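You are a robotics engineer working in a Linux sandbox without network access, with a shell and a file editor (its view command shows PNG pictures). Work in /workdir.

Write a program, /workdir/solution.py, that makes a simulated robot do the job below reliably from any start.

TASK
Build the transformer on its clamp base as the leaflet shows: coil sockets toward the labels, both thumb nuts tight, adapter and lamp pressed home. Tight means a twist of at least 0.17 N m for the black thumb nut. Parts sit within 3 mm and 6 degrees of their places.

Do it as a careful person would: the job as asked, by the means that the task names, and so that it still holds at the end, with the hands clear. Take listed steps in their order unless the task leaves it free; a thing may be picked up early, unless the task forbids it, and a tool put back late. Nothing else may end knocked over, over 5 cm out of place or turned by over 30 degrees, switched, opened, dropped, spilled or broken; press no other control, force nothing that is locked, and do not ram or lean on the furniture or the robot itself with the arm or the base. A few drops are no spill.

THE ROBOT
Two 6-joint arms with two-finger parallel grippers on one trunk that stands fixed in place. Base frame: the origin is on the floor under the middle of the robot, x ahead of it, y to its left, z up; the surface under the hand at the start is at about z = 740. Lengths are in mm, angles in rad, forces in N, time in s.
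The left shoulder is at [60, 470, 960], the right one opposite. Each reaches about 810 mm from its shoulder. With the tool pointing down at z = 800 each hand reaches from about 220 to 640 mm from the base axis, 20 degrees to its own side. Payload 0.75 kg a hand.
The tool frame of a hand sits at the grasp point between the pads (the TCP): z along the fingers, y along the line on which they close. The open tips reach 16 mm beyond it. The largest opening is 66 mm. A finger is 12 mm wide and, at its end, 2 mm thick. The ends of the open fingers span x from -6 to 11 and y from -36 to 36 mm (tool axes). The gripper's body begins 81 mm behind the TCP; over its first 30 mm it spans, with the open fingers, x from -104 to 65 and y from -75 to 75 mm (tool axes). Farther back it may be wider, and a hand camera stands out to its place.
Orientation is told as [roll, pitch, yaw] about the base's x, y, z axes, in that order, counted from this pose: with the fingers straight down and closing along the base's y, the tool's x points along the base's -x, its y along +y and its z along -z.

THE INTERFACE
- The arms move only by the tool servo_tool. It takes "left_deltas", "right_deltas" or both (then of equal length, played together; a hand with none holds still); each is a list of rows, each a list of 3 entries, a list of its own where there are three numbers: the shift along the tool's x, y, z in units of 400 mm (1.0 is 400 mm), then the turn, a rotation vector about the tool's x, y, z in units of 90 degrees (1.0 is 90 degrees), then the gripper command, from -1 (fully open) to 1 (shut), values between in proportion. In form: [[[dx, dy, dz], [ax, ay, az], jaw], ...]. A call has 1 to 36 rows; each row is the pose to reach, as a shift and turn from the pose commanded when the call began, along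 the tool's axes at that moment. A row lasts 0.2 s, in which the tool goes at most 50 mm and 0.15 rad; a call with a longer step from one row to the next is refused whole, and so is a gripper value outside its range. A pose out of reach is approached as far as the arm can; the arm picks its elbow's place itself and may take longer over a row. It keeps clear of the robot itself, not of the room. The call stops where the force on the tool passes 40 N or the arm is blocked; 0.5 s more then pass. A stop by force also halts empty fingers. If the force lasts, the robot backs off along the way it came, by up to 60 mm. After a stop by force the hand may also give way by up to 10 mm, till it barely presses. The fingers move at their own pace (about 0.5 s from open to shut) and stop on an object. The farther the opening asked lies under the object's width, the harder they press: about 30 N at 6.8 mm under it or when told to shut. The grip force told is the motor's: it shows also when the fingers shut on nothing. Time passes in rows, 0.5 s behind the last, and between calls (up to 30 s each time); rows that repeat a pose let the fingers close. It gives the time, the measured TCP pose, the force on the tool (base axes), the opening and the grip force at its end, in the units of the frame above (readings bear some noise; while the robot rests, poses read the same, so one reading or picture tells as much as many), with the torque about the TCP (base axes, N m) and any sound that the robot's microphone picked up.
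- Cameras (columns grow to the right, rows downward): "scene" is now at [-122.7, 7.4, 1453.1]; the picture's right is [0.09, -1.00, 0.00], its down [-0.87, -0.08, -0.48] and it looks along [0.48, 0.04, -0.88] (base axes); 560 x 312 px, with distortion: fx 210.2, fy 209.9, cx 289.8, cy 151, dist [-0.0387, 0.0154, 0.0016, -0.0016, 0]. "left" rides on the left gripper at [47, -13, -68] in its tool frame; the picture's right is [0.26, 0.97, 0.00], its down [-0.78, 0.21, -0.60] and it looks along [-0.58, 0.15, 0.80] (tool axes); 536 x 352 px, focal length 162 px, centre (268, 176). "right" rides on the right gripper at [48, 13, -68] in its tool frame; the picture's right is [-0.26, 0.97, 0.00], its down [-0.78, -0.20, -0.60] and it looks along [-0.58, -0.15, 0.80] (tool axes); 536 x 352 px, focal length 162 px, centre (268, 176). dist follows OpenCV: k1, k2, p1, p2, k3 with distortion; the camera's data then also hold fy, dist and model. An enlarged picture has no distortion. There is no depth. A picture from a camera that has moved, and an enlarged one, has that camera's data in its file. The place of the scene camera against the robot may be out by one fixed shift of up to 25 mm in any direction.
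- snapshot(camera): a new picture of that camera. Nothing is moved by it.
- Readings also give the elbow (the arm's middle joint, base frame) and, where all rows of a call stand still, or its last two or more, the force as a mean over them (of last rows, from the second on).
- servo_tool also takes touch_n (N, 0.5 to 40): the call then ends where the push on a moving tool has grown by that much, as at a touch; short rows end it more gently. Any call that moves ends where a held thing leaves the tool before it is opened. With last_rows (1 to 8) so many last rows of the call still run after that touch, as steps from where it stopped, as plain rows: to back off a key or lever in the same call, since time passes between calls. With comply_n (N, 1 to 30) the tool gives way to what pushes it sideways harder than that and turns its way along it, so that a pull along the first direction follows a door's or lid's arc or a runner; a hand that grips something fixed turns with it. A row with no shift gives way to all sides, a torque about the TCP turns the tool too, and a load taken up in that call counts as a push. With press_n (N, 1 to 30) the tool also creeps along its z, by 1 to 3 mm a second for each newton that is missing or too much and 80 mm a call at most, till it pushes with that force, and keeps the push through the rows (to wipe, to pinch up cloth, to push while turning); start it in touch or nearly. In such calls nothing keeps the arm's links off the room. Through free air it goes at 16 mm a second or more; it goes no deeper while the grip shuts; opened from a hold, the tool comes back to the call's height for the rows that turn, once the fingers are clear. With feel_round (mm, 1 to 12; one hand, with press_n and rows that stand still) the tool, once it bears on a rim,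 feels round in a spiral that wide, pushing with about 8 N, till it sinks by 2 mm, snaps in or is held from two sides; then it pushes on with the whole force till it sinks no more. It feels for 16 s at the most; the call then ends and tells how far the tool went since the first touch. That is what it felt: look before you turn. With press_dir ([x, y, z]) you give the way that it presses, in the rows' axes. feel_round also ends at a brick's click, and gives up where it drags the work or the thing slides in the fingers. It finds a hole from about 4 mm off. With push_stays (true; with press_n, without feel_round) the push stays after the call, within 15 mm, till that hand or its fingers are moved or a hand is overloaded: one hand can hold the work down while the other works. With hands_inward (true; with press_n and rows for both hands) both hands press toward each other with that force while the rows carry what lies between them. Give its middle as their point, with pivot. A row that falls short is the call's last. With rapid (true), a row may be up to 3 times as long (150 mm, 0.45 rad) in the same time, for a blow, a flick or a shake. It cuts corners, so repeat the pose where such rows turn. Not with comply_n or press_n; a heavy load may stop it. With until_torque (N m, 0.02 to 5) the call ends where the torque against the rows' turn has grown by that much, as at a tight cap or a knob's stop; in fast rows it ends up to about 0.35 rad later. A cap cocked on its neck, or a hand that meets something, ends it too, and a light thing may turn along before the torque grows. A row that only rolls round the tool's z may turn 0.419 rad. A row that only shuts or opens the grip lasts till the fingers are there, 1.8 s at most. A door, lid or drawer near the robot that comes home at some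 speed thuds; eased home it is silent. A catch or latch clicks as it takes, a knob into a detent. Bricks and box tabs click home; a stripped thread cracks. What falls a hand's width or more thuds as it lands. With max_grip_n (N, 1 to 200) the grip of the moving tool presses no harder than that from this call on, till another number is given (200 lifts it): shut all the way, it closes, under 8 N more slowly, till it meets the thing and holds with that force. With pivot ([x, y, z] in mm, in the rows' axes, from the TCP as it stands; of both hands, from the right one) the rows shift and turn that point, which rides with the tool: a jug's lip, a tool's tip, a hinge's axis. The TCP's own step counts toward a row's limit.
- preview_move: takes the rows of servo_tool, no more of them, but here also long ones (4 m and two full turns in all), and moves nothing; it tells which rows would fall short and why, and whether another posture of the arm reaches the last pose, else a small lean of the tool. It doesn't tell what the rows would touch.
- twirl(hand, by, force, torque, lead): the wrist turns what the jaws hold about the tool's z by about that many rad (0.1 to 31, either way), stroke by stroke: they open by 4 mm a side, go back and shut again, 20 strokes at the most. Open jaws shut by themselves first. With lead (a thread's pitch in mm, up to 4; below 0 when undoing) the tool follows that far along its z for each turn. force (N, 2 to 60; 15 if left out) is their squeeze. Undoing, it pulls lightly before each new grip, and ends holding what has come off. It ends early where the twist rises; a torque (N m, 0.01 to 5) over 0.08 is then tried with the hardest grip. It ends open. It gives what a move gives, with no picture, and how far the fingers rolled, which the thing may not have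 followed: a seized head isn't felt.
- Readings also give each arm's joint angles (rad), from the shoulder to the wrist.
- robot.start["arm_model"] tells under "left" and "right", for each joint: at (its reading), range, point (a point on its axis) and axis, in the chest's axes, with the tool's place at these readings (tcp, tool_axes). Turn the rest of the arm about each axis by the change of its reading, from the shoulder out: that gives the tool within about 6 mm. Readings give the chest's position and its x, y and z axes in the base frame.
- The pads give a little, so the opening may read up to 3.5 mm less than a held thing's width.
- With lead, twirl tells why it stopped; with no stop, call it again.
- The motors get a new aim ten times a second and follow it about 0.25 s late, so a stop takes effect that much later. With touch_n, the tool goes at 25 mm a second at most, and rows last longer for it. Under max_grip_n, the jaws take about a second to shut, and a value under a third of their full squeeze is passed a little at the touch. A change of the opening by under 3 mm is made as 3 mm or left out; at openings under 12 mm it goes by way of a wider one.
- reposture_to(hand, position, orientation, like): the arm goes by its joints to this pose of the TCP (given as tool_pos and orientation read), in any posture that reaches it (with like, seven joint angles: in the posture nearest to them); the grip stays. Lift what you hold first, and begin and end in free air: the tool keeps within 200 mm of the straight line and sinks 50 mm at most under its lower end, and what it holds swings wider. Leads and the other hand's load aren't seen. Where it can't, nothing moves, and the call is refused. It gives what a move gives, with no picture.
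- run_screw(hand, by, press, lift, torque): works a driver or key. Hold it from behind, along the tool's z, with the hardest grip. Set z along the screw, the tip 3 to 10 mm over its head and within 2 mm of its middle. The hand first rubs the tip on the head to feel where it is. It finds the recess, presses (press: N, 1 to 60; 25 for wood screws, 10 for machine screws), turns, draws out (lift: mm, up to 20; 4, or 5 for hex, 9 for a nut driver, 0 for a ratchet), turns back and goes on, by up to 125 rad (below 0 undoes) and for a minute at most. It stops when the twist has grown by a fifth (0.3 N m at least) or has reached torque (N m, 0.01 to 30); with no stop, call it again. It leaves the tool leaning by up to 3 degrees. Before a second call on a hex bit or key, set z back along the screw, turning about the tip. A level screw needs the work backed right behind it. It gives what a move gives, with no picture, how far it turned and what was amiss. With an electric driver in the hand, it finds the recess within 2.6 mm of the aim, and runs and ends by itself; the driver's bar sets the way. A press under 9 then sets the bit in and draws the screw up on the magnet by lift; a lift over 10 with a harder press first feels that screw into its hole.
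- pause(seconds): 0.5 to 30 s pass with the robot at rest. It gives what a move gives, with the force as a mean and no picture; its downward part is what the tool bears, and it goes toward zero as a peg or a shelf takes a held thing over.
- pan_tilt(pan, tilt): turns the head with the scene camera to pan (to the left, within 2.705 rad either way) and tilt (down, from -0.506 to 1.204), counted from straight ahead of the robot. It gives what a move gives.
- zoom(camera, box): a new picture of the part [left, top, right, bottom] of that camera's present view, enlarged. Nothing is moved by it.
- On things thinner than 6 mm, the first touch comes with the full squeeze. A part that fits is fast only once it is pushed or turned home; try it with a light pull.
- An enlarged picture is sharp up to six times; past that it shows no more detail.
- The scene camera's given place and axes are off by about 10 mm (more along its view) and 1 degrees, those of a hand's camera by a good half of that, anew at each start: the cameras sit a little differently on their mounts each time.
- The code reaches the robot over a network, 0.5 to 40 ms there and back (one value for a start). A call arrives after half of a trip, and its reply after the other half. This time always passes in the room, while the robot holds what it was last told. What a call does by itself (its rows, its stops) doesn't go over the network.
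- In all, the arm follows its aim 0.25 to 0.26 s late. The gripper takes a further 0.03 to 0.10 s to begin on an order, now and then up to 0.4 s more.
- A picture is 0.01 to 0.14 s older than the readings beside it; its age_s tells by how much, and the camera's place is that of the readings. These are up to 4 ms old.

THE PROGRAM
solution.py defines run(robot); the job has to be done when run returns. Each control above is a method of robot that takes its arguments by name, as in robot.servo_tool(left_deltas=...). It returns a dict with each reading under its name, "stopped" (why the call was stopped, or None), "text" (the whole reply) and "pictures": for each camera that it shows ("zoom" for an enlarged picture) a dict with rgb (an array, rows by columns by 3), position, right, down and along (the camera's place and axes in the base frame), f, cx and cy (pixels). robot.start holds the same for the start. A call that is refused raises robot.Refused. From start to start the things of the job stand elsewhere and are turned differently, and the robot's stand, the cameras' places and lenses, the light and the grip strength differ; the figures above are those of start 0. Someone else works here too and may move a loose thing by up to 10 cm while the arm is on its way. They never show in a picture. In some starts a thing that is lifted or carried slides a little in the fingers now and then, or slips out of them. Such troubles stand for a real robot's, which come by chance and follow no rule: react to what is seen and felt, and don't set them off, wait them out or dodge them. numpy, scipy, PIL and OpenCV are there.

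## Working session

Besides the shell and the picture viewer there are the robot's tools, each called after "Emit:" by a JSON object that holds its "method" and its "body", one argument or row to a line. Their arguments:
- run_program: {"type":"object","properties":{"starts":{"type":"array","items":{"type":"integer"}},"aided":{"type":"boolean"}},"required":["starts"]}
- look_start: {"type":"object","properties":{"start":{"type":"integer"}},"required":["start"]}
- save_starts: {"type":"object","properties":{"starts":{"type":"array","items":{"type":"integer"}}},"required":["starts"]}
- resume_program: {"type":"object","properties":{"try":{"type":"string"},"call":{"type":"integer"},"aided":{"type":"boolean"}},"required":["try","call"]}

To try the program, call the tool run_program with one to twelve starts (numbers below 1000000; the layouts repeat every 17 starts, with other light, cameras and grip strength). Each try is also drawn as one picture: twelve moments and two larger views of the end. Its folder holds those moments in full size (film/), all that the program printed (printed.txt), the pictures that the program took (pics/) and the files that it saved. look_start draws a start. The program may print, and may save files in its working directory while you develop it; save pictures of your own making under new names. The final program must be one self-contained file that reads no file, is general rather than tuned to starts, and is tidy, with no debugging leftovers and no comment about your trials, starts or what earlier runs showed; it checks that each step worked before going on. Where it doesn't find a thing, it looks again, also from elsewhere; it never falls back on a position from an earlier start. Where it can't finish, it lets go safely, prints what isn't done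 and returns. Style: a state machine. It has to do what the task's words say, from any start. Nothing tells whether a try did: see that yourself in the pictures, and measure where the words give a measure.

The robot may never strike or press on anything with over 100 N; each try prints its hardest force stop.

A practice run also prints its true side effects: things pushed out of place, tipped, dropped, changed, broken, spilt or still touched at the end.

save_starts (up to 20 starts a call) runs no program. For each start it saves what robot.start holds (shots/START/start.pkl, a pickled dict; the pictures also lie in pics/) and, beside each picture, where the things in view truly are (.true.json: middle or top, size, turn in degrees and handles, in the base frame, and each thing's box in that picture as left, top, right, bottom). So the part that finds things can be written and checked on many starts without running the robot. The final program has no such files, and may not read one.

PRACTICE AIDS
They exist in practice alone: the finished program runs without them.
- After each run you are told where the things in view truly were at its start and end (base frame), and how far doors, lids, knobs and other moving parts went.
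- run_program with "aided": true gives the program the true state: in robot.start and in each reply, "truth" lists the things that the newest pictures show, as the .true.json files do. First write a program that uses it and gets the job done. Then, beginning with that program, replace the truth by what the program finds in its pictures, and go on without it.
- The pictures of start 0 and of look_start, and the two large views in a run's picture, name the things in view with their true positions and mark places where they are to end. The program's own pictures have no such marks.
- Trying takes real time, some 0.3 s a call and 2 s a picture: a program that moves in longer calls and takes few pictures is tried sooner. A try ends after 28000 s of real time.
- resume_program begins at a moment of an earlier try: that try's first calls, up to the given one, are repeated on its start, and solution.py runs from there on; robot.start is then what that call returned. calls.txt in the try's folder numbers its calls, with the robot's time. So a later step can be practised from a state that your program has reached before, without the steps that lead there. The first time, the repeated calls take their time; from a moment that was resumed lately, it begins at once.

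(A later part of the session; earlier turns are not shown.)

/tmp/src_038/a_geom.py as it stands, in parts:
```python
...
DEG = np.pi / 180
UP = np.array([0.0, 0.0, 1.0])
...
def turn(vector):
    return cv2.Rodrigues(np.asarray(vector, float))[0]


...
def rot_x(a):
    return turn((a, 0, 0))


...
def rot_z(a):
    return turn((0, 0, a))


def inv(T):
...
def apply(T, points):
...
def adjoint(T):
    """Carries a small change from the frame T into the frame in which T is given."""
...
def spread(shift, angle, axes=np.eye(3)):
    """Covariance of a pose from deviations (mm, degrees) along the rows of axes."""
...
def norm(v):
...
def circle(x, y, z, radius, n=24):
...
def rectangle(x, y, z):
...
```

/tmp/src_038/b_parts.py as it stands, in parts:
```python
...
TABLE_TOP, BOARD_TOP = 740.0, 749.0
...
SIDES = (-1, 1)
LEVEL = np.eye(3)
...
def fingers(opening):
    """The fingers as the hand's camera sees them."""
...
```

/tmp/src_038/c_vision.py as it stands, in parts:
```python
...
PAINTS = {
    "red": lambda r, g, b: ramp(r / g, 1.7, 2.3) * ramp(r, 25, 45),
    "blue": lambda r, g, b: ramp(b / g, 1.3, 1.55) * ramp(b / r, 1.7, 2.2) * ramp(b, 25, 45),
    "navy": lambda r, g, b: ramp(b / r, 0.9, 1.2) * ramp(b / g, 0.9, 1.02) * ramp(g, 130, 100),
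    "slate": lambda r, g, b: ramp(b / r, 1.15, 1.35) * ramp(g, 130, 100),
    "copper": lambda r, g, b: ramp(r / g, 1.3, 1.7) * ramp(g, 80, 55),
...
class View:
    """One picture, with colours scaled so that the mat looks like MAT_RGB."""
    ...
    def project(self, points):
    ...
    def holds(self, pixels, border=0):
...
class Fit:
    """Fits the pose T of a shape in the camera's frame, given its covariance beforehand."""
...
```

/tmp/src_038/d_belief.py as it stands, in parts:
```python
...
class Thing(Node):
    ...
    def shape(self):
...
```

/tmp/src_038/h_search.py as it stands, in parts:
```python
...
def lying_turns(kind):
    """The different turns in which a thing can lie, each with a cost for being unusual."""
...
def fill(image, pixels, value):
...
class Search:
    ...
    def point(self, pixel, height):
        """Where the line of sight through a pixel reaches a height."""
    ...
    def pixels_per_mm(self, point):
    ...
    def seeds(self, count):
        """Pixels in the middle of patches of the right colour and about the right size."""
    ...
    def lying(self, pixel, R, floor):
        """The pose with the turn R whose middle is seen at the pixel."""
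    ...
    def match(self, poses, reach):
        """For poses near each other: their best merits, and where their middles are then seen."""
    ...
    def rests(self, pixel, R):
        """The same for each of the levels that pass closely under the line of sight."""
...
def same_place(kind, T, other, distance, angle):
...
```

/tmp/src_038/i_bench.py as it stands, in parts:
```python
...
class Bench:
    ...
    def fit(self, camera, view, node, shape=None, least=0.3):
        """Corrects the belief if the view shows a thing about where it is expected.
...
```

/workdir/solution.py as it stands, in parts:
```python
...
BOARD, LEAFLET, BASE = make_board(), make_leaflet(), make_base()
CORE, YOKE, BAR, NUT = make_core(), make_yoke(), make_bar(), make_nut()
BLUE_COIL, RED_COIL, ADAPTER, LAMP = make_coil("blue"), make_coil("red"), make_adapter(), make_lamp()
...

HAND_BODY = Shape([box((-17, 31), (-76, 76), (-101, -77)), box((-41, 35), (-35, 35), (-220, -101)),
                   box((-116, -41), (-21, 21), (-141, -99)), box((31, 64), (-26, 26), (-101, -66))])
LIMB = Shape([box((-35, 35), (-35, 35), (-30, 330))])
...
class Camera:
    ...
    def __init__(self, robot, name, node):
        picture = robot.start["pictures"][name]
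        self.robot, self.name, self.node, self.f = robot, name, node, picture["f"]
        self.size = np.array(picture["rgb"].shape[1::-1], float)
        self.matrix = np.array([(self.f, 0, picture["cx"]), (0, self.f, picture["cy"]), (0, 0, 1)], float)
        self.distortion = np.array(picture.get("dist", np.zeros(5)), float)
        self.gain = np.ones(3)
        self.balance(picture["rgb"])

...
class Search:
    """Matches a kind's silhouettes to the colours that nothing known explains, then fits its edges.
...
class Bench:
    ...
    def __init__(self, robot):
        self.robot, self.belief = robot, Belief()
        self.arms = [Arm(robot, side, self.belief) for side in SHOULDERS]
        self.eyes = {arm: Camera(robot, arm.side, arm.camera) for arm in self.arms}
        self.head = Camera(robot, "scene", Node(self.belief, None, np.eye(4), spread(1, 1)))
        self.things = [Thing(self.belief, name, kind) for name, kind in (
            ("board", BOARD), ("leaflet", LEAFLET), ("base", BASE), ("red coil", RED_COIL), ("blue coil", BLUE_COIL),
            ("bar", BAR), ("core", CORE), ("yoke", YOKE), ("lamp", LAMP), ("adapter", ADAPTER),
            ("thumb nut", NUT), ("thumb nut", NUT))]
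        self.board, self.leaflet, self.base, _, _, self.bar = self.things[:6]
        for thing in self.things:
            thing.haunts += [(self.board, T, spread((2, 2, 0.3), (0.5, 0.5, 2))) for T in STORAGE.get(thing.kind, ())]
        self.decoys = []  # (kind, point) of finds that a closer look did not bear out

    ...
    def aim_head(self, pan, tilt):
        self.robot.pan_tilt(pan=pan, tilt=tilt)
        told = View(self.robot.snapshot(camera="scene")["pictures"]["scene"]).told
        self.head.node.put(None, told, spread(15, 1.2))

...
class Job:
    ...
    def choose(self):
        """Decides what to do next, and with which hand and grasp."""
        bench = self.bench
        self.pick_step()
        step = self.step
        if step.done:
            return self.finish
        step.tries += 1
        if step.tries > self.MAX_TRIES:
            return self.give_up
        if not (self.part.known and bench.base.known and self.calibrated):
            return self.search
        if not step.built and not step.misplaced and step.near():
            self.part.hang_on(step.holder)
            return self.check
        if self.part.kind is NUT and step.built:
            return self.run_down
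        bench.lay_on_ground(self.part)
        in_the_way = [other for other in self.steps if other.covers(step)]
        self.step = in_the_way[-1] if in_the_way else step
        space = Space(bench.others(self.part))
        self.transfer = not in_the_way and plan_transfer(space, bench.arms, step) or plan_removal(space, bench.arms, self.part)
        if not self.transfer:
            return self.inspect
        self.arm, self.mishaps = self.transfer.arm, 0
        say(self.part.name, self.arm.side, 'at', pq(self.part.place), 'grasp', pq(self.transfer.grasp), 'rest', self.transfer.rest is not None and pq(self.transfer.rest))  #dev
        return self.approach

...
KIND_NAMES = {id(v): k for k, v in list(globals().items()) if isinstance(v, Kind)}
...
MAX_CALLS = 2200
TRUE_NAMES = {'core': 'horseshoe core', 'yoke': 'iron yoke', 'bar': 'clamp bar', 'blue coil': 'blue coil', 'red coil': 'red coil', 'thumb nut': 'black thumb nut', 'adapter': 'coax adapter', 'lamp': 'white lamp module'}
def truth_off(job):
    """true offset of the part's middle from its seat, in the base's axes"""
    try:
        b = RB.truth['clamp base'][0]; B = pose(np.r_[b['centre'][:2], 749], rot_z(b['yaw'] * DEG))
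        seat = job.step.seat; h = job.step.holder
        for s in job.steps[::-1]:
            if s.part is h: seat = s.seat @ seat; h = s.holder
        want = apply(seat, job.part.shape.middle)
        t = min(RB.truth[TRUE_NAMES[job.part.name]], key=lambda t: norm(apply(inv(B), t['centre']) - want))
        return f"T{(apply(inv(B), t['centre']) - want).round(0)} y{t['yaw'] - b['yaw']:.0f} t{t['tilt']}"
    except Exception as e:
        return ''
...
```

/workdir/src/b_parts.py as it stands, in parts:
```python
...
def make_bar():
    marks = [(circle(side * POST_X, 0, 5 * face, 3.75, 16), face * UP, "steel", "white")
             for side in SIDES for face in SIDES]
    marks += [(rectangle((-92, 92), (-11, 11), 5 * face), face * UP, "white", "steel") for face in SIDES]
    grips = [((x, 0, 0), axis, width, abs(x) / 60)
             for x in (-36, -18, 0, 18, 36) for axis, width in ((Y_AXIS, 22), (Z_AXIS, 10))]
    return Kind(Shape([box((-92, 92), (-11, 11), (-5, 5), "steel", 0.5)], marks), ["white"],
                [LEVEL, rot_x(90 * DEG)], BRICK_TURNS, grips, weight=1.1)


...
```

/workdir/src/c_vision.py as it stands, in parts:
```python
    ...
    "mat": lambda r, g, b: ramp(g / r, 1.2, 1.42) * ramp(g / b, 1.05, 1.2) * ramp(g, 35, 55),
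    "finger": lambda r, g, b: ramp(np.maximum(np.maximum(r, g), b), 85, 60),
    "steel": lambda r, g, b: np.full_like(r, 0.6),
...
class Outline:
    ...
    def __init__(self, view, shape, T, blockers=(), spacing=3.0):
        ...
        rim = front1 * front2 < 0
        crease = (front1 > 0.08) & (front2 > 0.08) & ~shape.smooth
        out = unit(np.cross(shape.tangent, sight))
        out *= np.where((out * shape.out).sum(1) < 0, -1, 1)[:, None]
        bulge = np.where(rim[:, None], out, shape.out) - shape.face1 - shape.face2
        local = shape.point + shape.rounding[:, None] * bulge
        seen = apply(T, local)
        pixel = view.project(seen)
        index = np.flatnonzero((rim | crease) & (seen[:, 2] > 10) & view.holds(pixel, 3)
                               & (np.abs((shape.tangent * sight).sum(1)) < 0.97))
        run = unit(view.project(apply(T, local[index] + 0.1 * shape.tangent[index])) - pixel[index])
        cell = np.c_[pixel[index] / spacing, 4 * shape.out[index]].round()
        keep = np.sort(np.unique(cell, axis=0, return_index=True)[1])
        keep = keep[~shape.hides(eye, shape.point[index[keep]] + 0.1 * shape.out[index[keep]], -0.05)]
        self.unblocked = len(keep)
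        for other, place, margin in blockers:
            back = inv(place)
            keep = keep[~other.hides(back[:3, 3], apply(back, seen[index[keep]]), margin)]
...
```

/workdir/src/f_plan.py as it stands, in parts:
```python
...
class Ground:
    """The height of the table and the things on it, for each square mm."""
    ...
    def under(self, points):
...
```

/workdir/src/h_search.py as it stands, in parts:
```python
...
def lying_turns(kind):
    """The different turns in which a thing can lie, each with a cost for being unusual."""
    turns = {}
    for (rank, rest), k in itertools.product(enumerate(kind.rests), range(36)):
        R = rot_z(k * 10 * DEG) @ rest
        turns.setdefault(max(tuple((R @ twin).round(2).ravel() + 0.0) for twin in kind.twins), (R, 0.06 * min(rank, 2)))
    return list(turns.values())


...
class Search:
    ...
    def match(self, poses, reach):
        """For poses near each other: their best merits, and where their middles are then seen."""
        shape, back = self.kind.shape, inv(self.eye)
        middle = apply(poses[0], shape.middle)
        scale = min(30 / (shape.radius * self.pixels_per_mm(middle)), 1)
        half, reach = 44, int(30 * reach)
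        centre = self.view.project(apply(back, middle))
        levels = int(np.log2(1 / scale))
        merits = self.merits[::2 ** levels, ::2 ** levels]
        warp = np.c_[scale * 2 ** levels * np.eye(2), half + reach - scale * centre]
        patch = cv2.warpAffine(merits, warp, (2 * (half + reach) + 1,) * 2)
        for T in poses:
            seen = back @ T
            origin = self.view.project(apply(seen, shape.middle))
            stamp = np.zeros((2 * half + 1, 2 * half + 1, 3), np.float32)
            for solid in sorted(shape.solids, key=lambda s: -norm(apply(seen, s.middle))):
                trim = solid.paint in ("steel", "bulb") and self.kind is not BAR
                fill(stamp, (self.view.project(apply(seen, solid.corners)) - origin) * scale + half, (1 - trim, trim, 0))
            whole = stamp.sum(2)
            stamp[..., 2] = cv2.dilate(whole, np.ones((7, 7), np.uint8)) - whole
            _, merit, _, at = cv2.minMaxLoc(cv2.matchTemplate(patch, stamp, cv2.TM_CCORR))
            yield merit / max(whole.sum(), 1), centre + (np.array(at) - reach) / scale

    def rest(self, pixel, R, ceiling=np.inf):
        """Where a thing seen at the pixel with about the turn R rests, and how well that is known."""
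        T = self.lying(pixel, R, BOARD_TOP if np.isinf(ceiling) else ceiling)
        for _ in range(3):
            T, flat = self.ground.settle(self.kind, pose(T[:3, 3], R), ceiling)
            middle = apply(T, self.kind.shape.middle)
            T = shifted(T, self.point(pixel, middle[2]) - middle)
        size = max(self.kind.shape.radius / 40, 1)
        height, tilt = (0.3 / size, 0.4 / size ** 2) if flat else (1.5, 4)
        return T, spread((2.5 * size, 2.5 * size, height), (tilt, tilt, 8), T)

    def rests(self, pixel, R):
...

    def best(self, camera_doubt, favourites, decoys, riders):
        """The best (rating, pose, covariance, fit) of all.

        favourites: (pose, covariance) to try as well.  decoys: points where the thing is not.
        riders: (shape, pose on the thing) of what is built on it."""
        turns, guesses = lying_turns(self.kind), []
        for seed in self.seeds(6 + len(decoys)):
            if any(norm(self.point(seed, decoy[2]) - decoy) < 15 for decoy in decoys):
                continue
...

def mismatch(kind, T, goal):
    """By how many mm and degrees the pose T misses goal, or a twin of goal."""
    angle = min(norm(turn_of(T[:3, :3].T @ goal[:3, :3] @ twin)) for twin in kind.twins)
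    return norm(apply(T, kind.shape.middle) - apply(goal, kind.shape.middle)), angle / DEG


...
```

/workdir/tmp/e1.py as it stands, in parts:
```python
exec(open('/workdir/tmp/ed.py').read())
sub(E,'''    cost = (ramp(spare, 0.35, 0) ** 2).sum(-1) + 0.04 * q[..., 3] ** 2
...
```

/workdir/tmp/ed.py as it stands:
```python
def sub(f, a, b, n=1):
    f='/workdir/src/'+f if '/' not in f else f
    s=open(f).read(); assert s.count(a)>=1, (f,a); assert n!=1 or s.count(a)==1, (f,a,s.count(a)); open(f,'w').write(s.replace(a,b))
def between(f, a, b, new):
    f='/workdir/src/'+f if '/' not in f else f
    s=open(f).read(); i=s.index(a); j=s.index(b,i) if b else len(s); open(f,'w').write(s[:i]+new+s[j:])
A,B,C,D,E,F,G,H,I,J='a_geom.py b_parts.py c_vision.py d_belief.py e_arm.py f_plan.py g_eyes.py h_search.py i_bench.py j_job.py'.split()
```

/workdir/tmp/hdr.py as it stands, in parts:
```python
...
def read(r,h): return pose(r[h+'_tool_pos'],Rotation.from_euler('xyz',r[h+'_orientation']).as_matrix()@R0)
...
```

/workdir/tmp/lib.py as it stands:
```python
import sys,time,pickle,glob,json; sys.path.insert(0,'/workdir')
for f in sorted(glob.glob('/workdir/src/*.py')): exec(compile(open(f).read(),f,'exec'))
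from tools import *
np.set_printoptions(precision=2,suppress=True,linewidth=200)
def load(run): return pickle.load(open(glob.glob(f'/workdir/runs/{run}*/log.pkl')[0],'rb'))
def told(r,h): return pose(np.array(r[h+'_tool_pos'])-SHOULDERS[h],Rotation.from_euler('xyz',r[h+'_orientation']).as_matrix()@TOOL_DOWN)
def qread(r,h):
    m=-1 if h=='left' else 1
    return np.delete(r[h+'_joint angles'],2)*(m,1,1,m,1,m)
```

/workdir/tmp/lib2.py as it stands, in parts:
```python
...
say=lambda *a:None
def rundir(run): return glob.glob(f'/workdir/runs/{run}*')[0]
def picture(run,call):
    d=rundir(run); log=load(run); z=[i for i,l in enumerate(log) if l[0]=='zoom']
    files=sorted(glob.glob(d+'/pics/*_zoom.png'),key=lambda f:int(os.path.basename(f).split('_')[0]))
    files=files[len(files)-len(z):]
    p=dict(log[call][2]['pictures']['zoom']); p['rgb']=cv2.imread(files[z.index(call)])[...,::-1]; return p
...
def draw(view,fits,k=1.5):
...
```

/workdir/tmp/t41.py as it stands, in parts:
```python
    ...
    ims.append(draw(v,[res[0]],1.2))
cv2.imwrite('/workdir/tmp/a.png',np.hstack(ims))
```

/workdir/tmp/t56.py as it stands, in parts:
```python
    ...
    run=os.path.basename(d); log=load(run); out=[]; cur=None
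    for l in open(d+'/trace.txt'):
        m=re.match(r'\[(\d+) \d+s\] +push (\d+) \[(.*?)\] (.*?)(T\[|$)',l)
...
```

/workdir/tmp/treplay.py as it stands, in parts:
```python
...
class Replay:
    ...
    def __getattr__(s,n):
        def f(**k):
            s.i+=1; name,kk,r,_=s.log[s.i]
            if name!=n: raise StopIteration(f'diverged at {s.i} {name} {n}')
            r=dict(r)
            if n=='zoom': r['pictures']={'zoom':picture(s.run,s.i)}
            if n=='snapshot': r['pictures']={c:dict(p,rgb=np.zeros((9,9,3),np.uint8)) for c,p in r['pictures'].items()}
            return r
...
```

```bash
cd /workdir && mkdir -p cases && cat > tmp/mkcases.py <<'E'
"""replays the searches of runs with their own code and dumps them as cases"""
import sys,glob,os,re,pickle,zlib
run=sys.argv[1]; d=glob.glob(f'/workdir/runs/{run}*')[0]; run=os.path.basename(d)
exec(compile(open(d+'/solution.py').read(),'sol','exec'))
say=lambda *a:None; say_fit=lambda *a:None
log=pickle.load(open(d+'/log.pkl','rb')); z=[i for i,l in enumerate(log) if l[0]=='zoom']
files=sorted(glob.glob(d+'/pics/*_zoom.png'),key=lambda f:int(os.path.basename(f).split('_')[0])); files=files[len(files)-len(z):]
class Replay:
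    class Refused(Exception): pass
    def __getattr__(s,n):
        def f(**k):
            s.i+=1; name,kk,r,_=log[s.i]
            if name!=n: raise StopIteration(f'diverged at {s.i} {name} {n}')
            r=dict(r)
            if n=='zoom': r['pictures']={'zoom':dict(r['pictures']['zoom'],rgb=cv2.imread(files[z.index(s.i)])[...,::-1])}
            if n=='snapshot': r['pictures']={c:dict(p,rgb=np.zeros((9,9,3),np.uint8)) for c,p in r['pictures'].items()}
            return r
        return f
RB=Replay()
TN=dict(CORE='horseshoe core',YOKE='iron yoke',BAR='clamp bar',BLUE_COIL='blue coil',RED_COIL='red coil',NUT='black thumb nut',ADAPTER='coax adapter',LAMP='white lamp module',BASE='clamp base')
def nm(sh): return next((KIND_NAMES[id(k)] for k in globals().values() if isinstance(k, Kind) and k.shape is sh), None) or ('HAND_BODY' if sh is HAND_BODY else 'LIMB' if sh is LIMB else 2 * float(sh.corners[0, 1] * -1 - .33))
oi,ob=Search.__init__,Search.best
def init(s,*a): oi(s,*a); s.on=a[5]
def best(s,doubt,fav,decoys,riders):
    res=ob(s,doubt,fav,decoys,riders); k=KIND_NAMES[id(s.kind)]
    if k in TN and not s.on:
        tr=next((v for i in range(RB.i,-1,-1) if (v:=[t for t in log[i][2].get('truth') or [] if t['name']==TN[k]])),[])
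        v=s.view
        pickle.dump(dict(img=cv2.imencode('.webp',np.clip(v.rgb*0.75,0,255).astype(np.uint8),[cv2.IMWRITE_WEBP_QUALITY,97])[1],f=v.f,centre=v.centre,told=v.told,eye=s.eye,kind=k,heights=zlib.compress(s.ground.heights.tobytes()),
            blockers=[(nm(a),b,c) for a,b,c in s.blockers],doubt=doubt,fav=fav,decoys=decoys,riders=[(nm(a),b) for a,b in riders],truth=[(t['centre'],t['yaw'],t['tilt']) for t in tr],rating=res[0],T=res[3] and s.eye@res[3].T),open(f'/workdir/cases/{run}_{RB.i:04d}_{k}.pkl','wb'))
    return res
Search.__init__,Search.best=init,best
cks=sorted((int(os.path.basename(f).split('_')[1]),f) for f in glob.glob(d+'/ck_*'))
want=sorted({max(c for c in cks if c[0]<=int(m[1])-1 and c[1].endswith(('search.pkl','choose.pkl'))) for m in re.finditer(r'\[(\d+) \d+s\] +locate',open(d+'/trace.txt').read()) if int(m[1])>(0 if len(sys.argv)>2 else 40)})
for call,f in want:
    class U(pickle.Unpickler):
        def persistent_load(self, i): return RB if i=='robot' else None if i=='none' else globals()[i[2:]]
    job=U(open(f,'rb')).load(); RB.i=call; state=getattr(job,job.state)
    try:
        for _ in range(2):
            state=state()
            if state.__name__ not in('approach','inspect'): break
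    except (StopIteration,Setback) as e:
        if isinstance(e,StopIteration): print(run,call,e)
E
ls -d runs/03[4-8]_* | xargs -n1 basename | tr '\n' ' '; (ls -d runs/03[5-8]_* | xargs -n1 basename | OMP_NUM_THREADS=1 timeout 570 xargs -P2 -n1 python tmp/mkcases.py 2>&1 | tail -20); ls cases | wc -l; du -sh cases
```

```text
034_start4 035_start34 035_start36 035_start41 035_start43 035_start45 035_start46 035_start47 035_start48 035_start49 035_start50 036_start41 036_start46 036_start47 036_start51 036_start52 036_start53 036_start54 036_start55 036_start56 036_start57 037_start0 038_start46 038_start47 038_start55 038_start56 038_start58 038_start59 038_start60 038_start61 038_start62 038_start63 Traceback (most recent call last):
  File "/workdir/tmp/mkcases.py", line 6, in <module>
    log=pickle.load(open(d+'/log.pkl','rb')); z=[i for i,l in enumerate(log) if l[0]=='zoom']
                    ~~~~^^^^^^^^^^^^^^^^^^^
FileNotFoundError: [Errno 2] No such file or directory: '/workdir/runs/037_start0/log.pkl'
349
38M	cases
```

```bash
cd /workdir && cat > tmp/cases.py <<'E'
exec(open('/workdir/tmp/lib2.py').read())
import zlib
def shape_of(n): return globals()[n].shape if isinstance(n,str) and isinstance(globals()[n],Kind) else globals()[n] if isinstance(n,str) else fingers(round(n))
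def case(f):
    c=pickle.load(open(f,'rb')); v=View.__new__(View); v.f,v.centre,v.told,v._paints=c['f'],c['centre'],c['told'],{}
    v.rgb=cv2.imdecode(c['img'],1).astype(np.float32)/0.75; v.size=np.array(v.rgb.shape[1::-1])
    g=Ground.__new__(Ground); g.heights=np.frombuffer(zlib.decompress(c['heights']),np.float32).reshape(Ground.SIZE)
    c['view'],c['ground']=v,g; c['blockers']=[(shape_of(n),T,m) for n,T,m in c['blockers']]; c['riders']=[(shape_of(n),T) for n,T in c['riders']]
    return c
def solve(c,on=False):
    s=Search(c['view'],c['eye'],globals()[c['kind']],c['ground'],c['blockers'],on); return s,s.best(c['doubt'],c['fav'],c['decoys'],c['riders'])
def one(f):
    c=case(f); t0=time.time(); k=globals()[c['kind']]; s,(r,T,cov,fit)=solve(c); v=c['view']
    inview=[t for t in c['truth'] if v.holds(v.project(apply(inv(c['eye']),np.array(t[0],float))),5)]
    T=fit and c['eye']@fit.T; t=min(c['truth'],key=lambda t:norm(apply(T,k.shape.middle)-t[0])) if fit and c['truth'] else None
    err=norm(apply(T,k.shape.middle)-t[0]) if t else -1
    ax=2 if k is not YOKE else 0
    tilt=np.degrees(np.arccos(np.clip(T[2,2],-1,1))) if fit else -1
    return dict(name=os.path.basename(f)[:-4],r=r,old=c['rating'],sup=fit.support if fit else 0,err=err,tilt=tilt,ttilt=t[2] if t else -1,inview=len(inview),head=v.f==1150,t=time.time()-t0,T=T)
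def line(x): return '%-32s %s r%.2f (was %.2f) s%.2f err %3.0f tilt %3.0f/%3.0f view%d %.1fs'%(x['name'],'H' if x['head'] else 'h',x['r'],x['old'],x['sup'],x['err'],x['tilt'],x['ttilt'],x['inview'],x['t'])
if __name__=='__main__':
    from multiprocessing import Pool
    cv2.setNumThreads(1); fs=sorted(f for p in sys.argv[2:] or [''] for f in glob.glob(f'/workdir/cases/*{p}*'))
    with Pool(2) as p: res=p.map(one,fs,1)
    pickle.dump(res,open(f'/workdir/tmp/res_{sys.argv[1]}.pkl','wb'))
    good=lambda x:x['r']>0.62 and 0<=x['err']<(45 if x['head'] else 15) and x['sup']>0.45
    print(len(res),'cases; good',sum(map(good,res)),'missed',sum(x['r']<=0.62 and x['inview']>0 for x in res),'doubtful',sum(x['r']>0.62 and not good(x) for x in res),'time',sum(x['t'] for x in res))
    if os.environ.get('V'):
        for x in res:
            if not good(x) and (x['inview'] or x['r']>0.62) or os.environ['V']=='2': print(line(x))
E
OMP_NUM_THREADS=1 V=1 timeout 580 python tmp/cases.py base | cut -c1-100 > tmp/o.txt; head -1 tmp/o.txt; grep -c . tmp/o.txt; awk '{print substr($1,1,11), substr($1,18)}' tmp/o.txt | sort | uniq -c
```

```text
349 cases; good 281 missed 35 doubtful 13 time 422.23138308525085
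49
      1 349 
     48 <function 
```

```bash
cd /workdir && head -3 tmp/o.txt | cut -c1-200; grep -n 'def line\|^line' tools.py src/*.py; sed -i 's/def line(x)/def show(x)/; s/print(line(x))/print(show(x))/' tmp/cases.py; cat > tmp/cs.py <<'E'
import sys,pickle
good=lambda x:x['r']>0.62 and 0<=x['err']<(45 if x['head'] else 15) and x['sup']>0.45
def show(x): return '%-28s %s r%.2f s%.2f e%.0f tilt %.0f/%.0f v%d'%(x['name'].replace('start',''),'H' if x['head'] else 'h',x['r'],x['sup'],x['err'],x['tilt'],x['ttilt'],x['inview'])
a=pickle.load(open(f'/workdir/tmp/res_{sys.argv[1]}.pkl','rb'))
if len(sys.argv)==2:
    for x in a:
        if not good(x) and (x['inview'] or x['r']>0.62): print(show(x))
else:
    b={x['name']:x for x in pickle.load(open(f'/workdir/tmp/res_{sys.argv[2]}.pkl','rb'))}
    for x in a:
        y=b.get(x['name'])
        if y and (good(x)!=good(y) or (x['r']>0.62)!=(y['r']>0.62) or abs(x['tilt']-y['tilt'])%180>6 and x['r']>0.62 and abs(x['tilt']+y['tilt']-180)>6): print(show(x),' <- ',show(y)[28:])
E
python tmp/cs.py base
```

```text
349 cases; good 281 missed 35 doubtful 13 time 422.23138308525085
<function run at 0x7f233915ff60>_0250_BAR H r0.00 (was 0.00) s0.00 err  -1 tilt  -1/ -1 view1 0.6s
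<function run at 0x7f233915ff60>_0261_BAR h r0.68 (was 0.67) s0.24 err  11 tilt   6/140 view1 1.2s
<function run at 0x7f233915ff60>_0250_BAR H r0.00 s0.00 e-1 tilt -1/-1 v1
<function run at 0x7f233915ff60>_0261_BAR h r0.68 s0.24 e11 tilt 6/140 v1
<function run at 0x7f233915ff60>_0272_BAR h r0.95 s0.28 e5 tilt 5/140 v1
<function run at 0x7f233915ff60>_0284_BAR h r1.18 s0.35 e7 tilt 6/140 v1
<function run at 0x7f233915ff60>_0305_BAR H r0.00 s0.00 e-1 tilt -1/-1 v1
<function run at 0x7f233915ff60>_0316_BAR h r0.67 s0.27 e5 tilt 3/138 v1
<function run at 0x7f233915ff60>_0327_BAR h r0.87 s0.33 e8 tilt 1/138 v1
<function run at 0x7f233915ff60>_0339_BAR h r0.96 s0.24 e9 tilt 4/138 v1
<function run at 0x7f233915ff60>_0361_BAR H r0.00 s0.00 e-1 tilt -1/-1 v1
<function run at 0x7f233915ff60>_0372_BAR h r0.49 s0.34 e69 tilt 90/90 v1
<function run at 0x7f233915ff60>_0382_BAR h r0.39 s0.27 e5 tilt 90/90 v1
<function run at 0x7f233915ff60>_0392_BAR h r0.36 s0.27 e39 tilt 87/90 v1
<function run at 0x7f233915ff60>_0402_BAR h r0.50 s0.49 e22 tilt 2/90 v1
<function run at 0x7f233915ff60>_0413_BAR h r0.00 s0.00 e-1 tilt -1/-1 v1
<function run at 0x7f233915ff60>_0453_BAR H r0.00 s0.00 e-1 tilt -1/-1 v1
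<function run at 0x7f233915ff60>_0463_BAR h r0.56 s0.38 e68 tilt 90/90 v1
<function run at 0x7f233915ff60>_0531_BAR H r0.00 s0.00 e-1 tilt -1/-1 v1
<function run at 0x7f233915ff60>_0541_BAR h r0.00 s0.00 e-1 tilt -1/-1 v1
<function run at 0x7f233915ff60>_0571_BAR h r0.31 s0.33 e12 tilt 84/90 v1
<function run at 0x7f233915ff60>_0583_BAR h r0.69 s0.53 e54 tilt 88/90 v1
<function run at 0x7f233915ff60>_0617_BAR H r0.00 s0.00 e-1 tilt -1/-1 v1
<function run at 0x7f233915ff60>_0627_BAR h r0.00 s0.00 e-1 tilt -1/-1 v1
<function run at 0x7f233915ff60>_0657_BAR h r0.30 s0.32 e11 tilt 84/90 v1
<function run at 0x7f233915ff60>_0669_BAR h r0.00 s0.00 e-1 tilt -1/-1 v1
<function run at 0x7f233915ff60>_0684_BAR h r0.15 s0.29 e30 tilt 89/90 v1
<function run at 0x7f233915ff60>_0695_BAR H r0.00 s0.00 e-1 tilt -1/-1 v1
<function run at 0x7f233915ff60>_0705_BAR h r0.00 s0.00 e-1 tilt -1/-1 v1
<function run at 0x7f233915ff60>_0735_BAR h r0.27 s0.30 e12 tilt 84/90 v1
<function run at 0x7f233915ff60>_0746_BAR h r0.00 s0.00 e-1 tilt -1/-1 v1
<function run at 0x7f3ab9283f60>_0165_RED_COIL h r0.60 s0.53 e4 tilt 0/0 v1
<function run at 0x7f7bf776bf60>_0215_YOKE h r0.31 s0.18 e13 tilt 0/0 v1
<function run at 0x7f8f0ab53ec0>_0889_LAMP H r0.00 s0.00 e-1 tilt -1/-1 v1
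<function run at 0x7f8f0ab53ec0>_0967_LAMP h r0.00 s0.00 e-1 tilt -1/-1 v1
<function run at 0x7f8f0ab53ec0>_0997_LAMP h r0.00 s0.00 e-1 tilt -1/-1 v1
<function run at 0x7fa96148bf60>_0091_BLUE_COIL h r1.30 s0.53 e17 tilt 0/0 v1
<function run at 0x7fc30f873c40>_0798_LAMP h r0.86 s0.40 e208 tilt 90/90 v1
<function run at 0x7fc30f873c40>_0815_LAMP h r0.87 s0.27 e219 tilt 90/90 v1
<function run at 0x7fc30f873c40>_0881_LAMP h r0.00 s0.00 e-1 tilt -1/-1 v1
<function run at 0x7fc30f873c40>_0897_LAMP h r1.00 s0.42 e231 tilt 90/90 v1
<function run at 0x7fc30f873c40>_0918_LAMP h r1.05 s0.48 e233 tilt 90/90 v1
<function run at 0x7fcd15343ec0>_0107_BLUE_COIL h r1.26 s0.47 e15 tilt 0/0 v1
<function run at 0x7fdff3f73ec0>_0911_LAMP h r0.59 s0.54 e4 tilt 90/90 v1
<function run at 0x7fef74d57ec0>_0784_LAMP H r0.49 s0.39 e621 tilt 90/90 v1
<function run at 0x7fef74d57ec0>_0832_LAMP H r0.00 s0.00 e-1 tilt -1/-1 v1
<function run at 0x7fef74d57ec0>_0848_LAMP H r0.50 s0.39 e621 tilt 90/90 v1
<function run at 0x7fef74d57ec0>_0864_LAMP H r0.00 s0.00 e-1 tilt -1/-1 v1
<function run at 0x7fef74d57ec0>_0880_LAMP H r0.00 s0.00 e-1 tilt -1/-1 v1
<function run at 0x7fef74d57ec0>_0896_LAMP H r0.50 s0.40 e620 tilt 90/90 v1
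```

```bash
cd /workdir && rm -rf cases && mkdir cases && sed -i 's/; run=os.path.basename(d)/; RUN=os.path.basename(d).replace("start","")/; s/cases\/{run}_/cases\/{RUN}_/; s/print(run,call,e)/print(RUN,call,e)/' tmp/mkcases.py && (ls -d runs/03[568]_* | xargs -n1 basename | OMP_NUM_THREADS=1 timeout 570 xargs -P2 -n1 python tmp/mkcases.py 2>&1 | tail -5); ls cases | wc -l
```

```text
349
```

```bash
cd /workdir && OMP_NUM_THREADS=1 timeout 580 python tmp/cases.py base; python tmp/cs.py base | grep -v BAR
```

```text
349 cases; good 281 missed 35 doubtful 13 time 551.0557148456573
035_47_0798_LAMP             h r0.86 s0.40 e208 tilt 90/90 v1
035_47_0815_LAMP             h r0.87 s0.27 e219 tilt 90/90 v1
035_47_0881_LAMP             h r0.00 s0.00 e-1 tilt -1/-1 v1
035_47_0897_LAMP             h r1.00 s0.42 e231 tilt 90/90 v1
035_47_0918_LAMP             h r1.05 s0.48 e233 tilt 90/90 v1
036_47_0784_LAMP             H r0.49 s0.39 e621 tilt 90/90 v1
036_47_0832_LAMP             H r0.00 s0.00 e-1 tilt -1/-1 v1
036_47_0848_LAMP             H r0.50 s0.39 e621 tilt 90/90 v1
036_47_0864_LAMP             H r0.00 s0.00 e-1 tilt -1/-1 v1
036_47_0880_LAMP             H r0.00 s0.00 e-1 tilt -1/-1 v1
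036_47_0896_LAMP             H r0.50 s0.40 e620 tilt 90/90 v1
036_51_0107_BLUE_COIL        h r1.26 s0.47 e15 tilt 0/0 v1
036_56_0889_LAMP             H r0.00 s0.00 e-1 tilt -1/-1 v1
036_56_0967_LAMP             h r0.00 s0.00 e-1 tilt -1/-1 v1
036_56_0997_LAMP             h r0.00 s0.00 e-1 tilt -1/-1 v1
036_57_0911_LAMP             h r0.59 s0.54 e4 tilt 90/90 v1
038_46_0215_YOKE             h r0.31 s0.18 e13 tilt 0/0 v1
038_59_0165_RED_COIL         h r0.60 s0.53 e4 tilt 0/0 v1
038_62_0091_BLUE_COIL        h r1.30 s0.53 e17 tilt 0/0 v1
```

```bash
cd /workdir && cat > tmp/cv.py <<'E'
__name__='x'
exec(open('/workdir/tmp/cases.py').read())
ims=[]
for n in sys.argv[1:]:
    c=case(glob.glob(f'/workdir/cases/*{n}*')[0]); v=c['view']; s,(r,T,cov,fit)=solve(c)
    im=draw(v,[fit] if fit else [],1); 
    for p in s.seeds(6): cv2.circle(im,tuple(int(x) for x in p),5,(0,255,255),1)
    P=[v.project(apply(inv(c['eye']),np.array(t[0],float))) for t in c['truth']]
    for p in P: cv2.drawMarker(im,tuple(int(x) for x in p),(0,0,255),0,8)
    col=cv2.cvtColor((255*s.colour).astype(np.uint8),cv2.COLOR_GRAY2BGR); k=globals()[c['kind']]
    p=np.clip(P[0],0,v.size); h=int(max(2.2*k.shape.radius*s.pixels_per_mm(np.array(c['truth'][0][0])),70) if k is not BAR else 1.2*k.shape.radius*s.pixels_per_mm(np.array(c['truth'][0][0])))
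    cut=lambda a:cv2.resize(cv2.getRectSubPix(a,(2*h,2*h),tuple(map(float,p))),(300,300),interpolation=cv2.INTER_AREA if h>150 else cv2.INTER_CUBIC)
    a=np.vstack([cut(im),cut(col)[::2,::2].repeat(2,1)[:, :300]]) if os.environ.get('COL') else cut(im)
    cv2.putText(a,f'{n} r{r:.2f} s{fit.support if fit else 0:.2f}',(2,12),0,0.4,(0,255,255),1); ims.append(a)
while len(ims)%5: ims.append(ims[0]*0)
cv2.imwrite('/workdir/tmp/a.png',np.vstack([np.hstack(ims[i:i+5]) for i in range(0,len(ims),5)]))
E
rm -f tmp/a.png; COL=1 python tmp/cv.py 035_47_0798 035_47_0881 036_47_0784 036_47_0832 036_56_0889 036_56_0967 036_57_0911 038_46_0215 038_59_0165 038_56_0250
```

```text
(no output)
```

View /workdir/tmp/a.png

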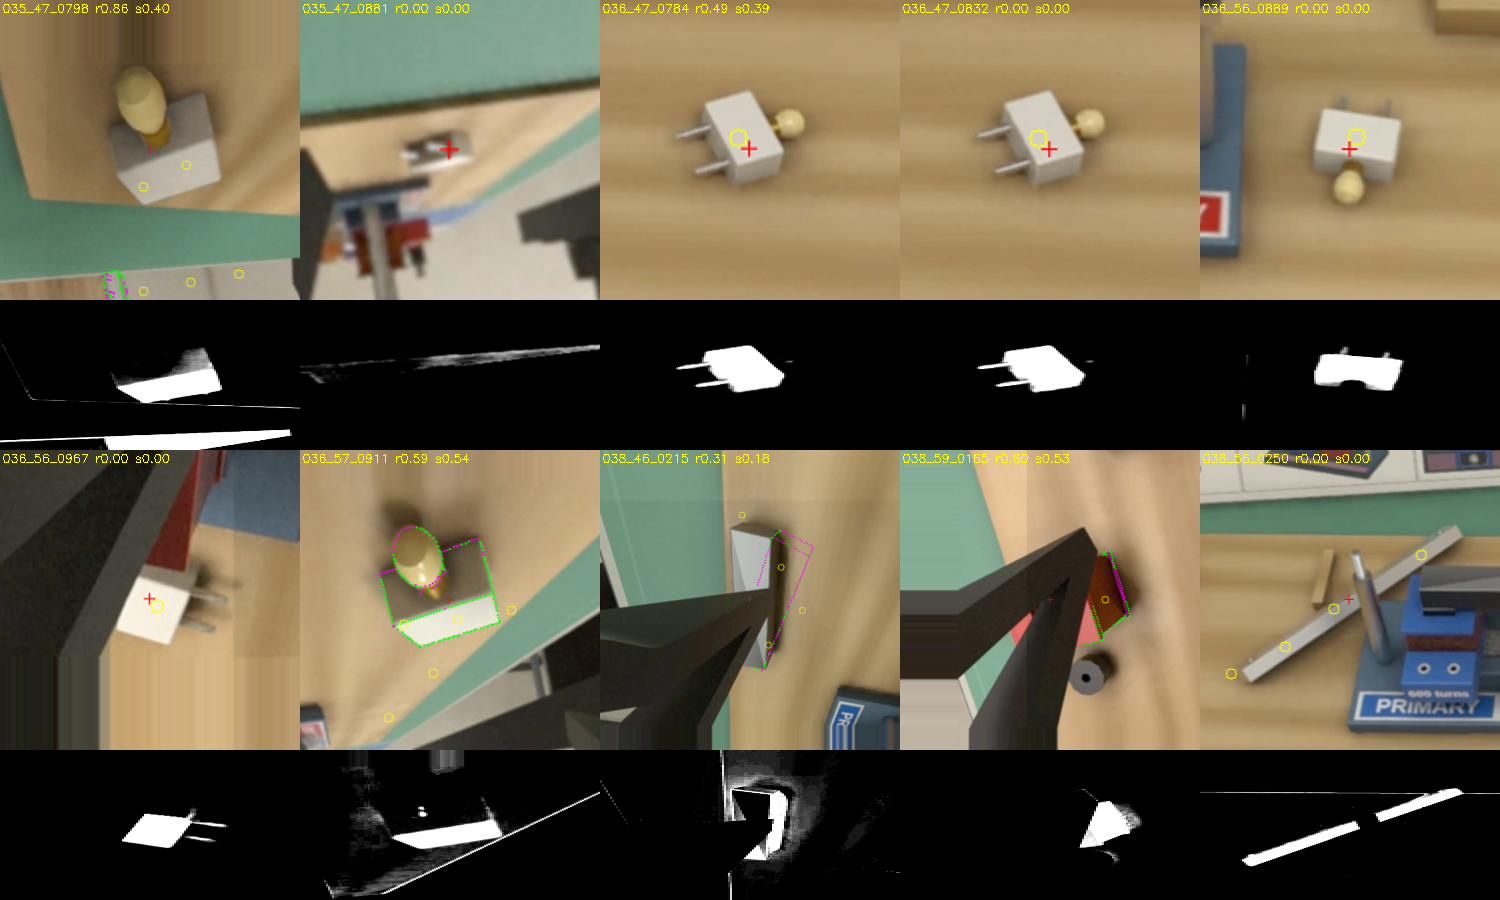

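```bash
cd /workdir && cat > tmp/e2.py <<'E'
exec(open('/workdir/tmp/ed.py').read())
sub(B,'''    marks += [(rectangle((-92, 92), (-11, 11), 5 * face), face * UP, "white", "steel") for face in SIDES]
''','''    marks += [(rectangle((-92, 92), (-width, width), height * face) @ R.T, face * R[:, 2], "sheen", "steel")
              for R, width, height in ((LEVEL, 11, 5), (rot_x(90 * DEG), 5, 11)) for face in SIDES]
''')
sub(C,'''    "finger": lambda''','''    "sheen": lambda r, g, b: PAINTS["white"](r, g, b),  # of bright metal, where it faces up
    "finger": lambda''')
sub(C,'''        index = np.flatnonzero((rim | crease) & (seen[:, 2] > 10) & view.holds(pixel, 3)
''','''        dull = (shape.inside == "sheen") & (shape.face1 @ (view.told[2, :3] @ T[:3, :3]) < 0.5)
        index = np.flatnonzero((rim | crease) & ~dull & (seen[:, 2] > 10) & view.holds(pixel, 3)
''')
sub(H,'''    turns = {}
    for (rank, rest), k in itertools.product(enumerate(kind.rests), range(36)):
        R = rot_z(k * 10 * DEG) @ rest
''','''    turns = {}
    for (rank, rest), yaw in itertools.product(enumerate(kind.rests), range(0, 360, 3 if kind is BAR else 10)):
        R = rot_z(yaw * DEG) @ rest
''')
sub(H,'''                trim = solid.paint in ("steel", "bulb") and self.kind is not BAR
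                fill(stamp, (self.view.project(apply(seen, solid.corners)) - origin) * scale + half, (1 - trim, trim, 0))
            whole = stamp.sum(2)
            stamp[..., 2] = cv2.dilate(whole, np.ones((7, 7), np.uint8)) - whole
            _, merit, _, at = cv2.minMaxLoc(cv2.matchTemplate(patch, stamp, cv2.TM_CCORR))
            yield merit / max(whole.sum(), 1), centre + (np.array(at) - reach) / scale
''','''                trim = solid.paint in ("steel", "bulb")
                corners = (self.view.project(apply(seen, solid.corners)) - origin) * scale + half
                fill(stamp, corners, (1 - trim, trim, 0))
            whole = stamp.sum(2)
            stamp[..., 2] = cv2.dilate(whole, np.ones((7, 7), np.uint8)) - whole
            if self.kind is BAR:  # only its top shows; its sides mirror the ground
                stamp[..., 1] = 0
                fill(stamp, corners[np.argsort(solid.corners @ T[2, :3])[4:]], (1, 0, 0))
            _, merit, _, at = cv2.minMaxLoc(cv2.matchTemplate(patch, stamp, cv2.TM_CCORR))
            yield merit / max(stamp[..., :2].sum(), 1), centre + (np.array(at) - reach) / scale
''')
sub(H,'''        return T, spread((2.5 * size, 2.5 * size, height), (tilt, tilt, 8), T)
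''','''        lengthwise = spread((10 * (self.kind is BAR), 0, 0), 0)
        return T, spread((2.5 * size, 2.5 * size, height), (tilt, tilt, 8), T) + lengthwise
''')
between(H,'    def best(self','def mismatch','''    def leaning(self, T):
        """Poses that look much like T, but with one side propped up."""
        shape = self.kind.shape
        pixel = self.view.project(apply(inv(self.eye) @ T, shape.middle))
        floor = apply(T, self.kind.skin)[:, 2].min()
        level = np.argsort(np.abs(T[2, :3]))[:2]
        widths = np.ptp(shape.corners, axis=0)[level[::-1]]
        for (axis, width), lift in itertools.product(zip(level, widths), (-18, -9, 9, 18)):
            R = T[:3, :3] @ turn(LEVEL[axis] * np.arcsin(np.clip(lift / width, -0.65, 0.65)))
            tilts = np.full(3, 3.0)
            tilts[level] = 200 / widths
            yield self.lying(pixel, R, max(floor, TABLE_TOP)), spread(3, tilts)

    def best(self, camera_doubt, favourites, decoys, riders):
        """The best (rating, pose, covariance, fit) of all.

        favourites: (pose, covariance) to try as well.  decoys: points where the thing was looked for in vain.
        riders: (shape, pose on the thing) of what is built on it."""
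        def rated(T, covariance, cost):
            seen = inv(self.eye) @ T
            across = adjoint(inv(seen))
            blockers = self.blockers + [(shape, seen @ place, 3) for shape, place in riders]
            fit = Fit(self.view, self.kind.shape, seen, covariance + across @ camera_doubt @ across.T, blockers)
            if fit.count <= 12:
                return 0, None, None, None
            merit, _ = next(self.match([self.eye @ fit.T], 0))
            return merit + fit.support * min(fit.visible + 0.4, 1) - cost, T, covariance, fit

        def suspicion(pixel):
            return 0.35 * sum(norm(self.point(pixel, decoy[2]) - decoy) < 15 for decoy in decoys)

        turns, guesses = lying_turns(self.kind), []
        for seed in self.seeds(6 + len(decoys)):
            floor = float(self.ground.under(self.point(seed, BOARD_TOP)))
            matches = self.match([self.lying(seed, R, min(floor, BOARD_TOP)) for R, _ in turns], 0.8)
            guesses += [(merit, pixel, R, cost + suspicion(pixel)) for (merit, pixel), (R, cost) in zip(matches, turns)]
        guesses.sort(key=lambda guess: guess[3] - guess[0])
        results, taken = [rated(T, covariance, -0.15) for T, covariance in favourites], []
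        for merit, pixel, R, cost in guesses:
            if merit - cost < max(guesses[0][0] - guesses[0][3] - 0.25, 0.1) or len(taken) >= 6:
                break
            T = self.lying(pixel, R, BOARD_TOP)
            if not any(same_place(self.kind, T, other, 0.6 * self.kind.shape.radius, 35) for other in taken):
                taken.append(T)
                results += [rated(*rest, cost) for rest in self.rests(pixel, R)]
        results = [max([(0, None, None, None)] + results, key=lambda result: result[0])]
        rating, _, _, fit = results[0]
        if self.kind.grips and rating > 0.3 and fit.support < 0.45:
            cost = 0.12 + suspicion(self.view.project(apply(fit.T, self.kind.shape.middle)))
            results += [rated(*lean, cost) for lean in self.leaning(self.eye @ fit.T)]
        return max(results, key=lambda result: result[0] + 0.5 * (result[3].support if result[3] else 0))


''')
E
python tmp/e2.py; grep -n -A8 '^def spread\|^def rectangle' src/*.py; OMP_NUM_THREADS=1 timeout 580 python tmp/cases.py n1 BAR; python - <<'E'
import pickle
for x in pickle.load(open('/workdir/tmp/res_n1.pkl','rb')): print('%-18s %s r%.2f s%.2f e%.0f tilt %.0f/%.0f v%d'%(x['name'][:-4],'H' if x['head'] else 'h',x['r'],x['sup'],x['err'],x['tilt'],x['ttilt'],x['inview'])) if x['inview'] or x['r']>0.6 else 0
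E
```

```text
src/a_geom.py:79:def spread(shift, angle, axes=np.eye(3)):
src/a_geom.py-80-    """Covariance of a pose from deviations (mm, degrees) along the rows of axes."""
src/a_geom.py-81-    A = np.kron(np.eye(2), axes[:3, :3])
src/a_geom.py-82-    return A.T @ np.diag(np.r_[np.ones(3) * shift, np.ones(3) * angle * DEG] ** 2) @ A
src/a_geom.py-83-
src/a_geom.py-84-
src/a_geom.py-85-def unit(v):
src/a_geom.py-86-    return v / np.maximum(np.linalg.norm(v, axis=-1, keepdims=True), 1e-9)
src/a_geom.py-87-
--
src/a_geom.py:151:def rectangle(x, y, z):
src/a_geom.py-152-    return np.array([(x[0], y[0], z), (x[1], y[0], z), (x[1], y[1], z), (x[0], y[1], z)], float)
src/a_geom.py-153-
src/a_geom.py-154-
src/a_geom.py-155-def along(a, b, step):
src/a_geom.py-156-    n = max(1, int(norm(b - a) / step + 0.37))
src/a_geom.py-157-    return a + np.outer((np.arange(n) + 0.5) / n, b - a)
src/a_geom.py-158-
src/a_geom.py-159-
40 cases; good 23 missed 4 doubtful 4 time 76.27702116966248
038_56_0250        H r1.34 s0.74 e10 tilt 53/140 v1
038_56_0261        h r0.88 s0.30 e11 tilt 23/140 v1
038_56_0272        h r0.84 s0.70 e6 tilt 38/140 v1
038_56_0284        h r1.05 s0.62 e2 tilt 38/140 v1
038_56_0305        H r1.27 s0.72 e17 tilt 69/138 v1
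038_56_0316        h r0.72 s0.25 e6 tilt 9/138 v1
038_56_0327        h r0.86 s0.33 e8 tilt 1/138 v1
038_56_0339        h r0.96 s0.24 e9 tilt 4/138 v1
038_56_0361        H r1.05 s0.54 e2 tilt 90/90 v1
038_56_0372        h r1.32 s0.76 e4 tilt 89/90 v1
038_56_0382        h r1.28 s0.78 e11 tilt 96/90 v1
038_56_0392        h r0.96 s0.74 e1 tilt 90/90 v1
038_56_0402        h r0.84 s0.71 e2 tilt 89/90 v1
038_56_0413        h r1.01 s0.59 e7 tilt 88/90 v1
038_56_0453        H r1.04 s0.55 e2 tilt 90/90 v1
038_56_0463        h r1.36 s0.78 e4 tilt 89/90 v1
038_56_0473        h r1.25 s0.73 e3 tilt 90/90 v1
038_56_0531        H r1.06 s0.54 e3 tilt 90/90 v1
038_56_0541        h r0.00 s0.00 e-1 tilt -1/-1 v1
038_56_0571        h r1.22 s0.73 e3 tilt 90/90 v1
038_56_0583        h r1.12 s0.69 e8 tilt 89/90 v1
038_56_0594        h r1.36 s0.80 e2 tilt 90/90 v1
038_56_0617        H r1.07 s0.51 e3 tilt 90/90 v1
038_56_0627        h r0.00 s0.00 e-1 tilt -1/-1 v1
038_56_0657        h r1.22 s0.71 e3 tilt 90/90 v1
038_56_0669        h r1.06 s0.70 e4 tilt 90/90 v1
038_56_0684        h r1.20 s0.63 e4 tilt 81/90 v1
038_56_0695        H r1.07 s0.50 e3 tilt 90/90 v1
038_56_0705        h r0.00 s0.00 e-1 tilt -1/-1 v1
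038_56_0735        h r1.21 s0.70 e3 tilt 90/90 v1
038_56_0746        h r0.44 s0.35 e57 tilt 115/90 v1
```

```bash
cd /workdir && python - <<'E'
exec(open('/workdir/tmp/ed.py').read())
sub(H,'''        lengthwise = spread((10 * (self.kind is BAR), 0, 0), 0)
        return T, spread((2.5 * size, 2.5 * size, height), (tilt, tilt, 8), T) + lengthwise
''','''        return T, spread((2.5 * size, 2.5 * size, height), (tilt, tilt, 8), T)
''')
sub(H,'''            seen = inv(self.eye) @ T
            across = adjoint(inv(seen))
''','''            seen, covariance = inv(self.eye) @ T, covariance + spread((10 * (self.kind is BAR), 0, 0), 0)
            across = adjoint(inv(seen))
''')
sub(H,"spread(3, tilts)","spread(3.5, tilts)")
E
rm -f tmp/a.png; python tmp/cv.py 038_56_0261 038_56_0316 038_56_0327 038_56_0339 038_56_0746 038_56_0250 038_56_0305 038_56_0541 038_56_0684 038_56_0272
```

```text
(no output)
```

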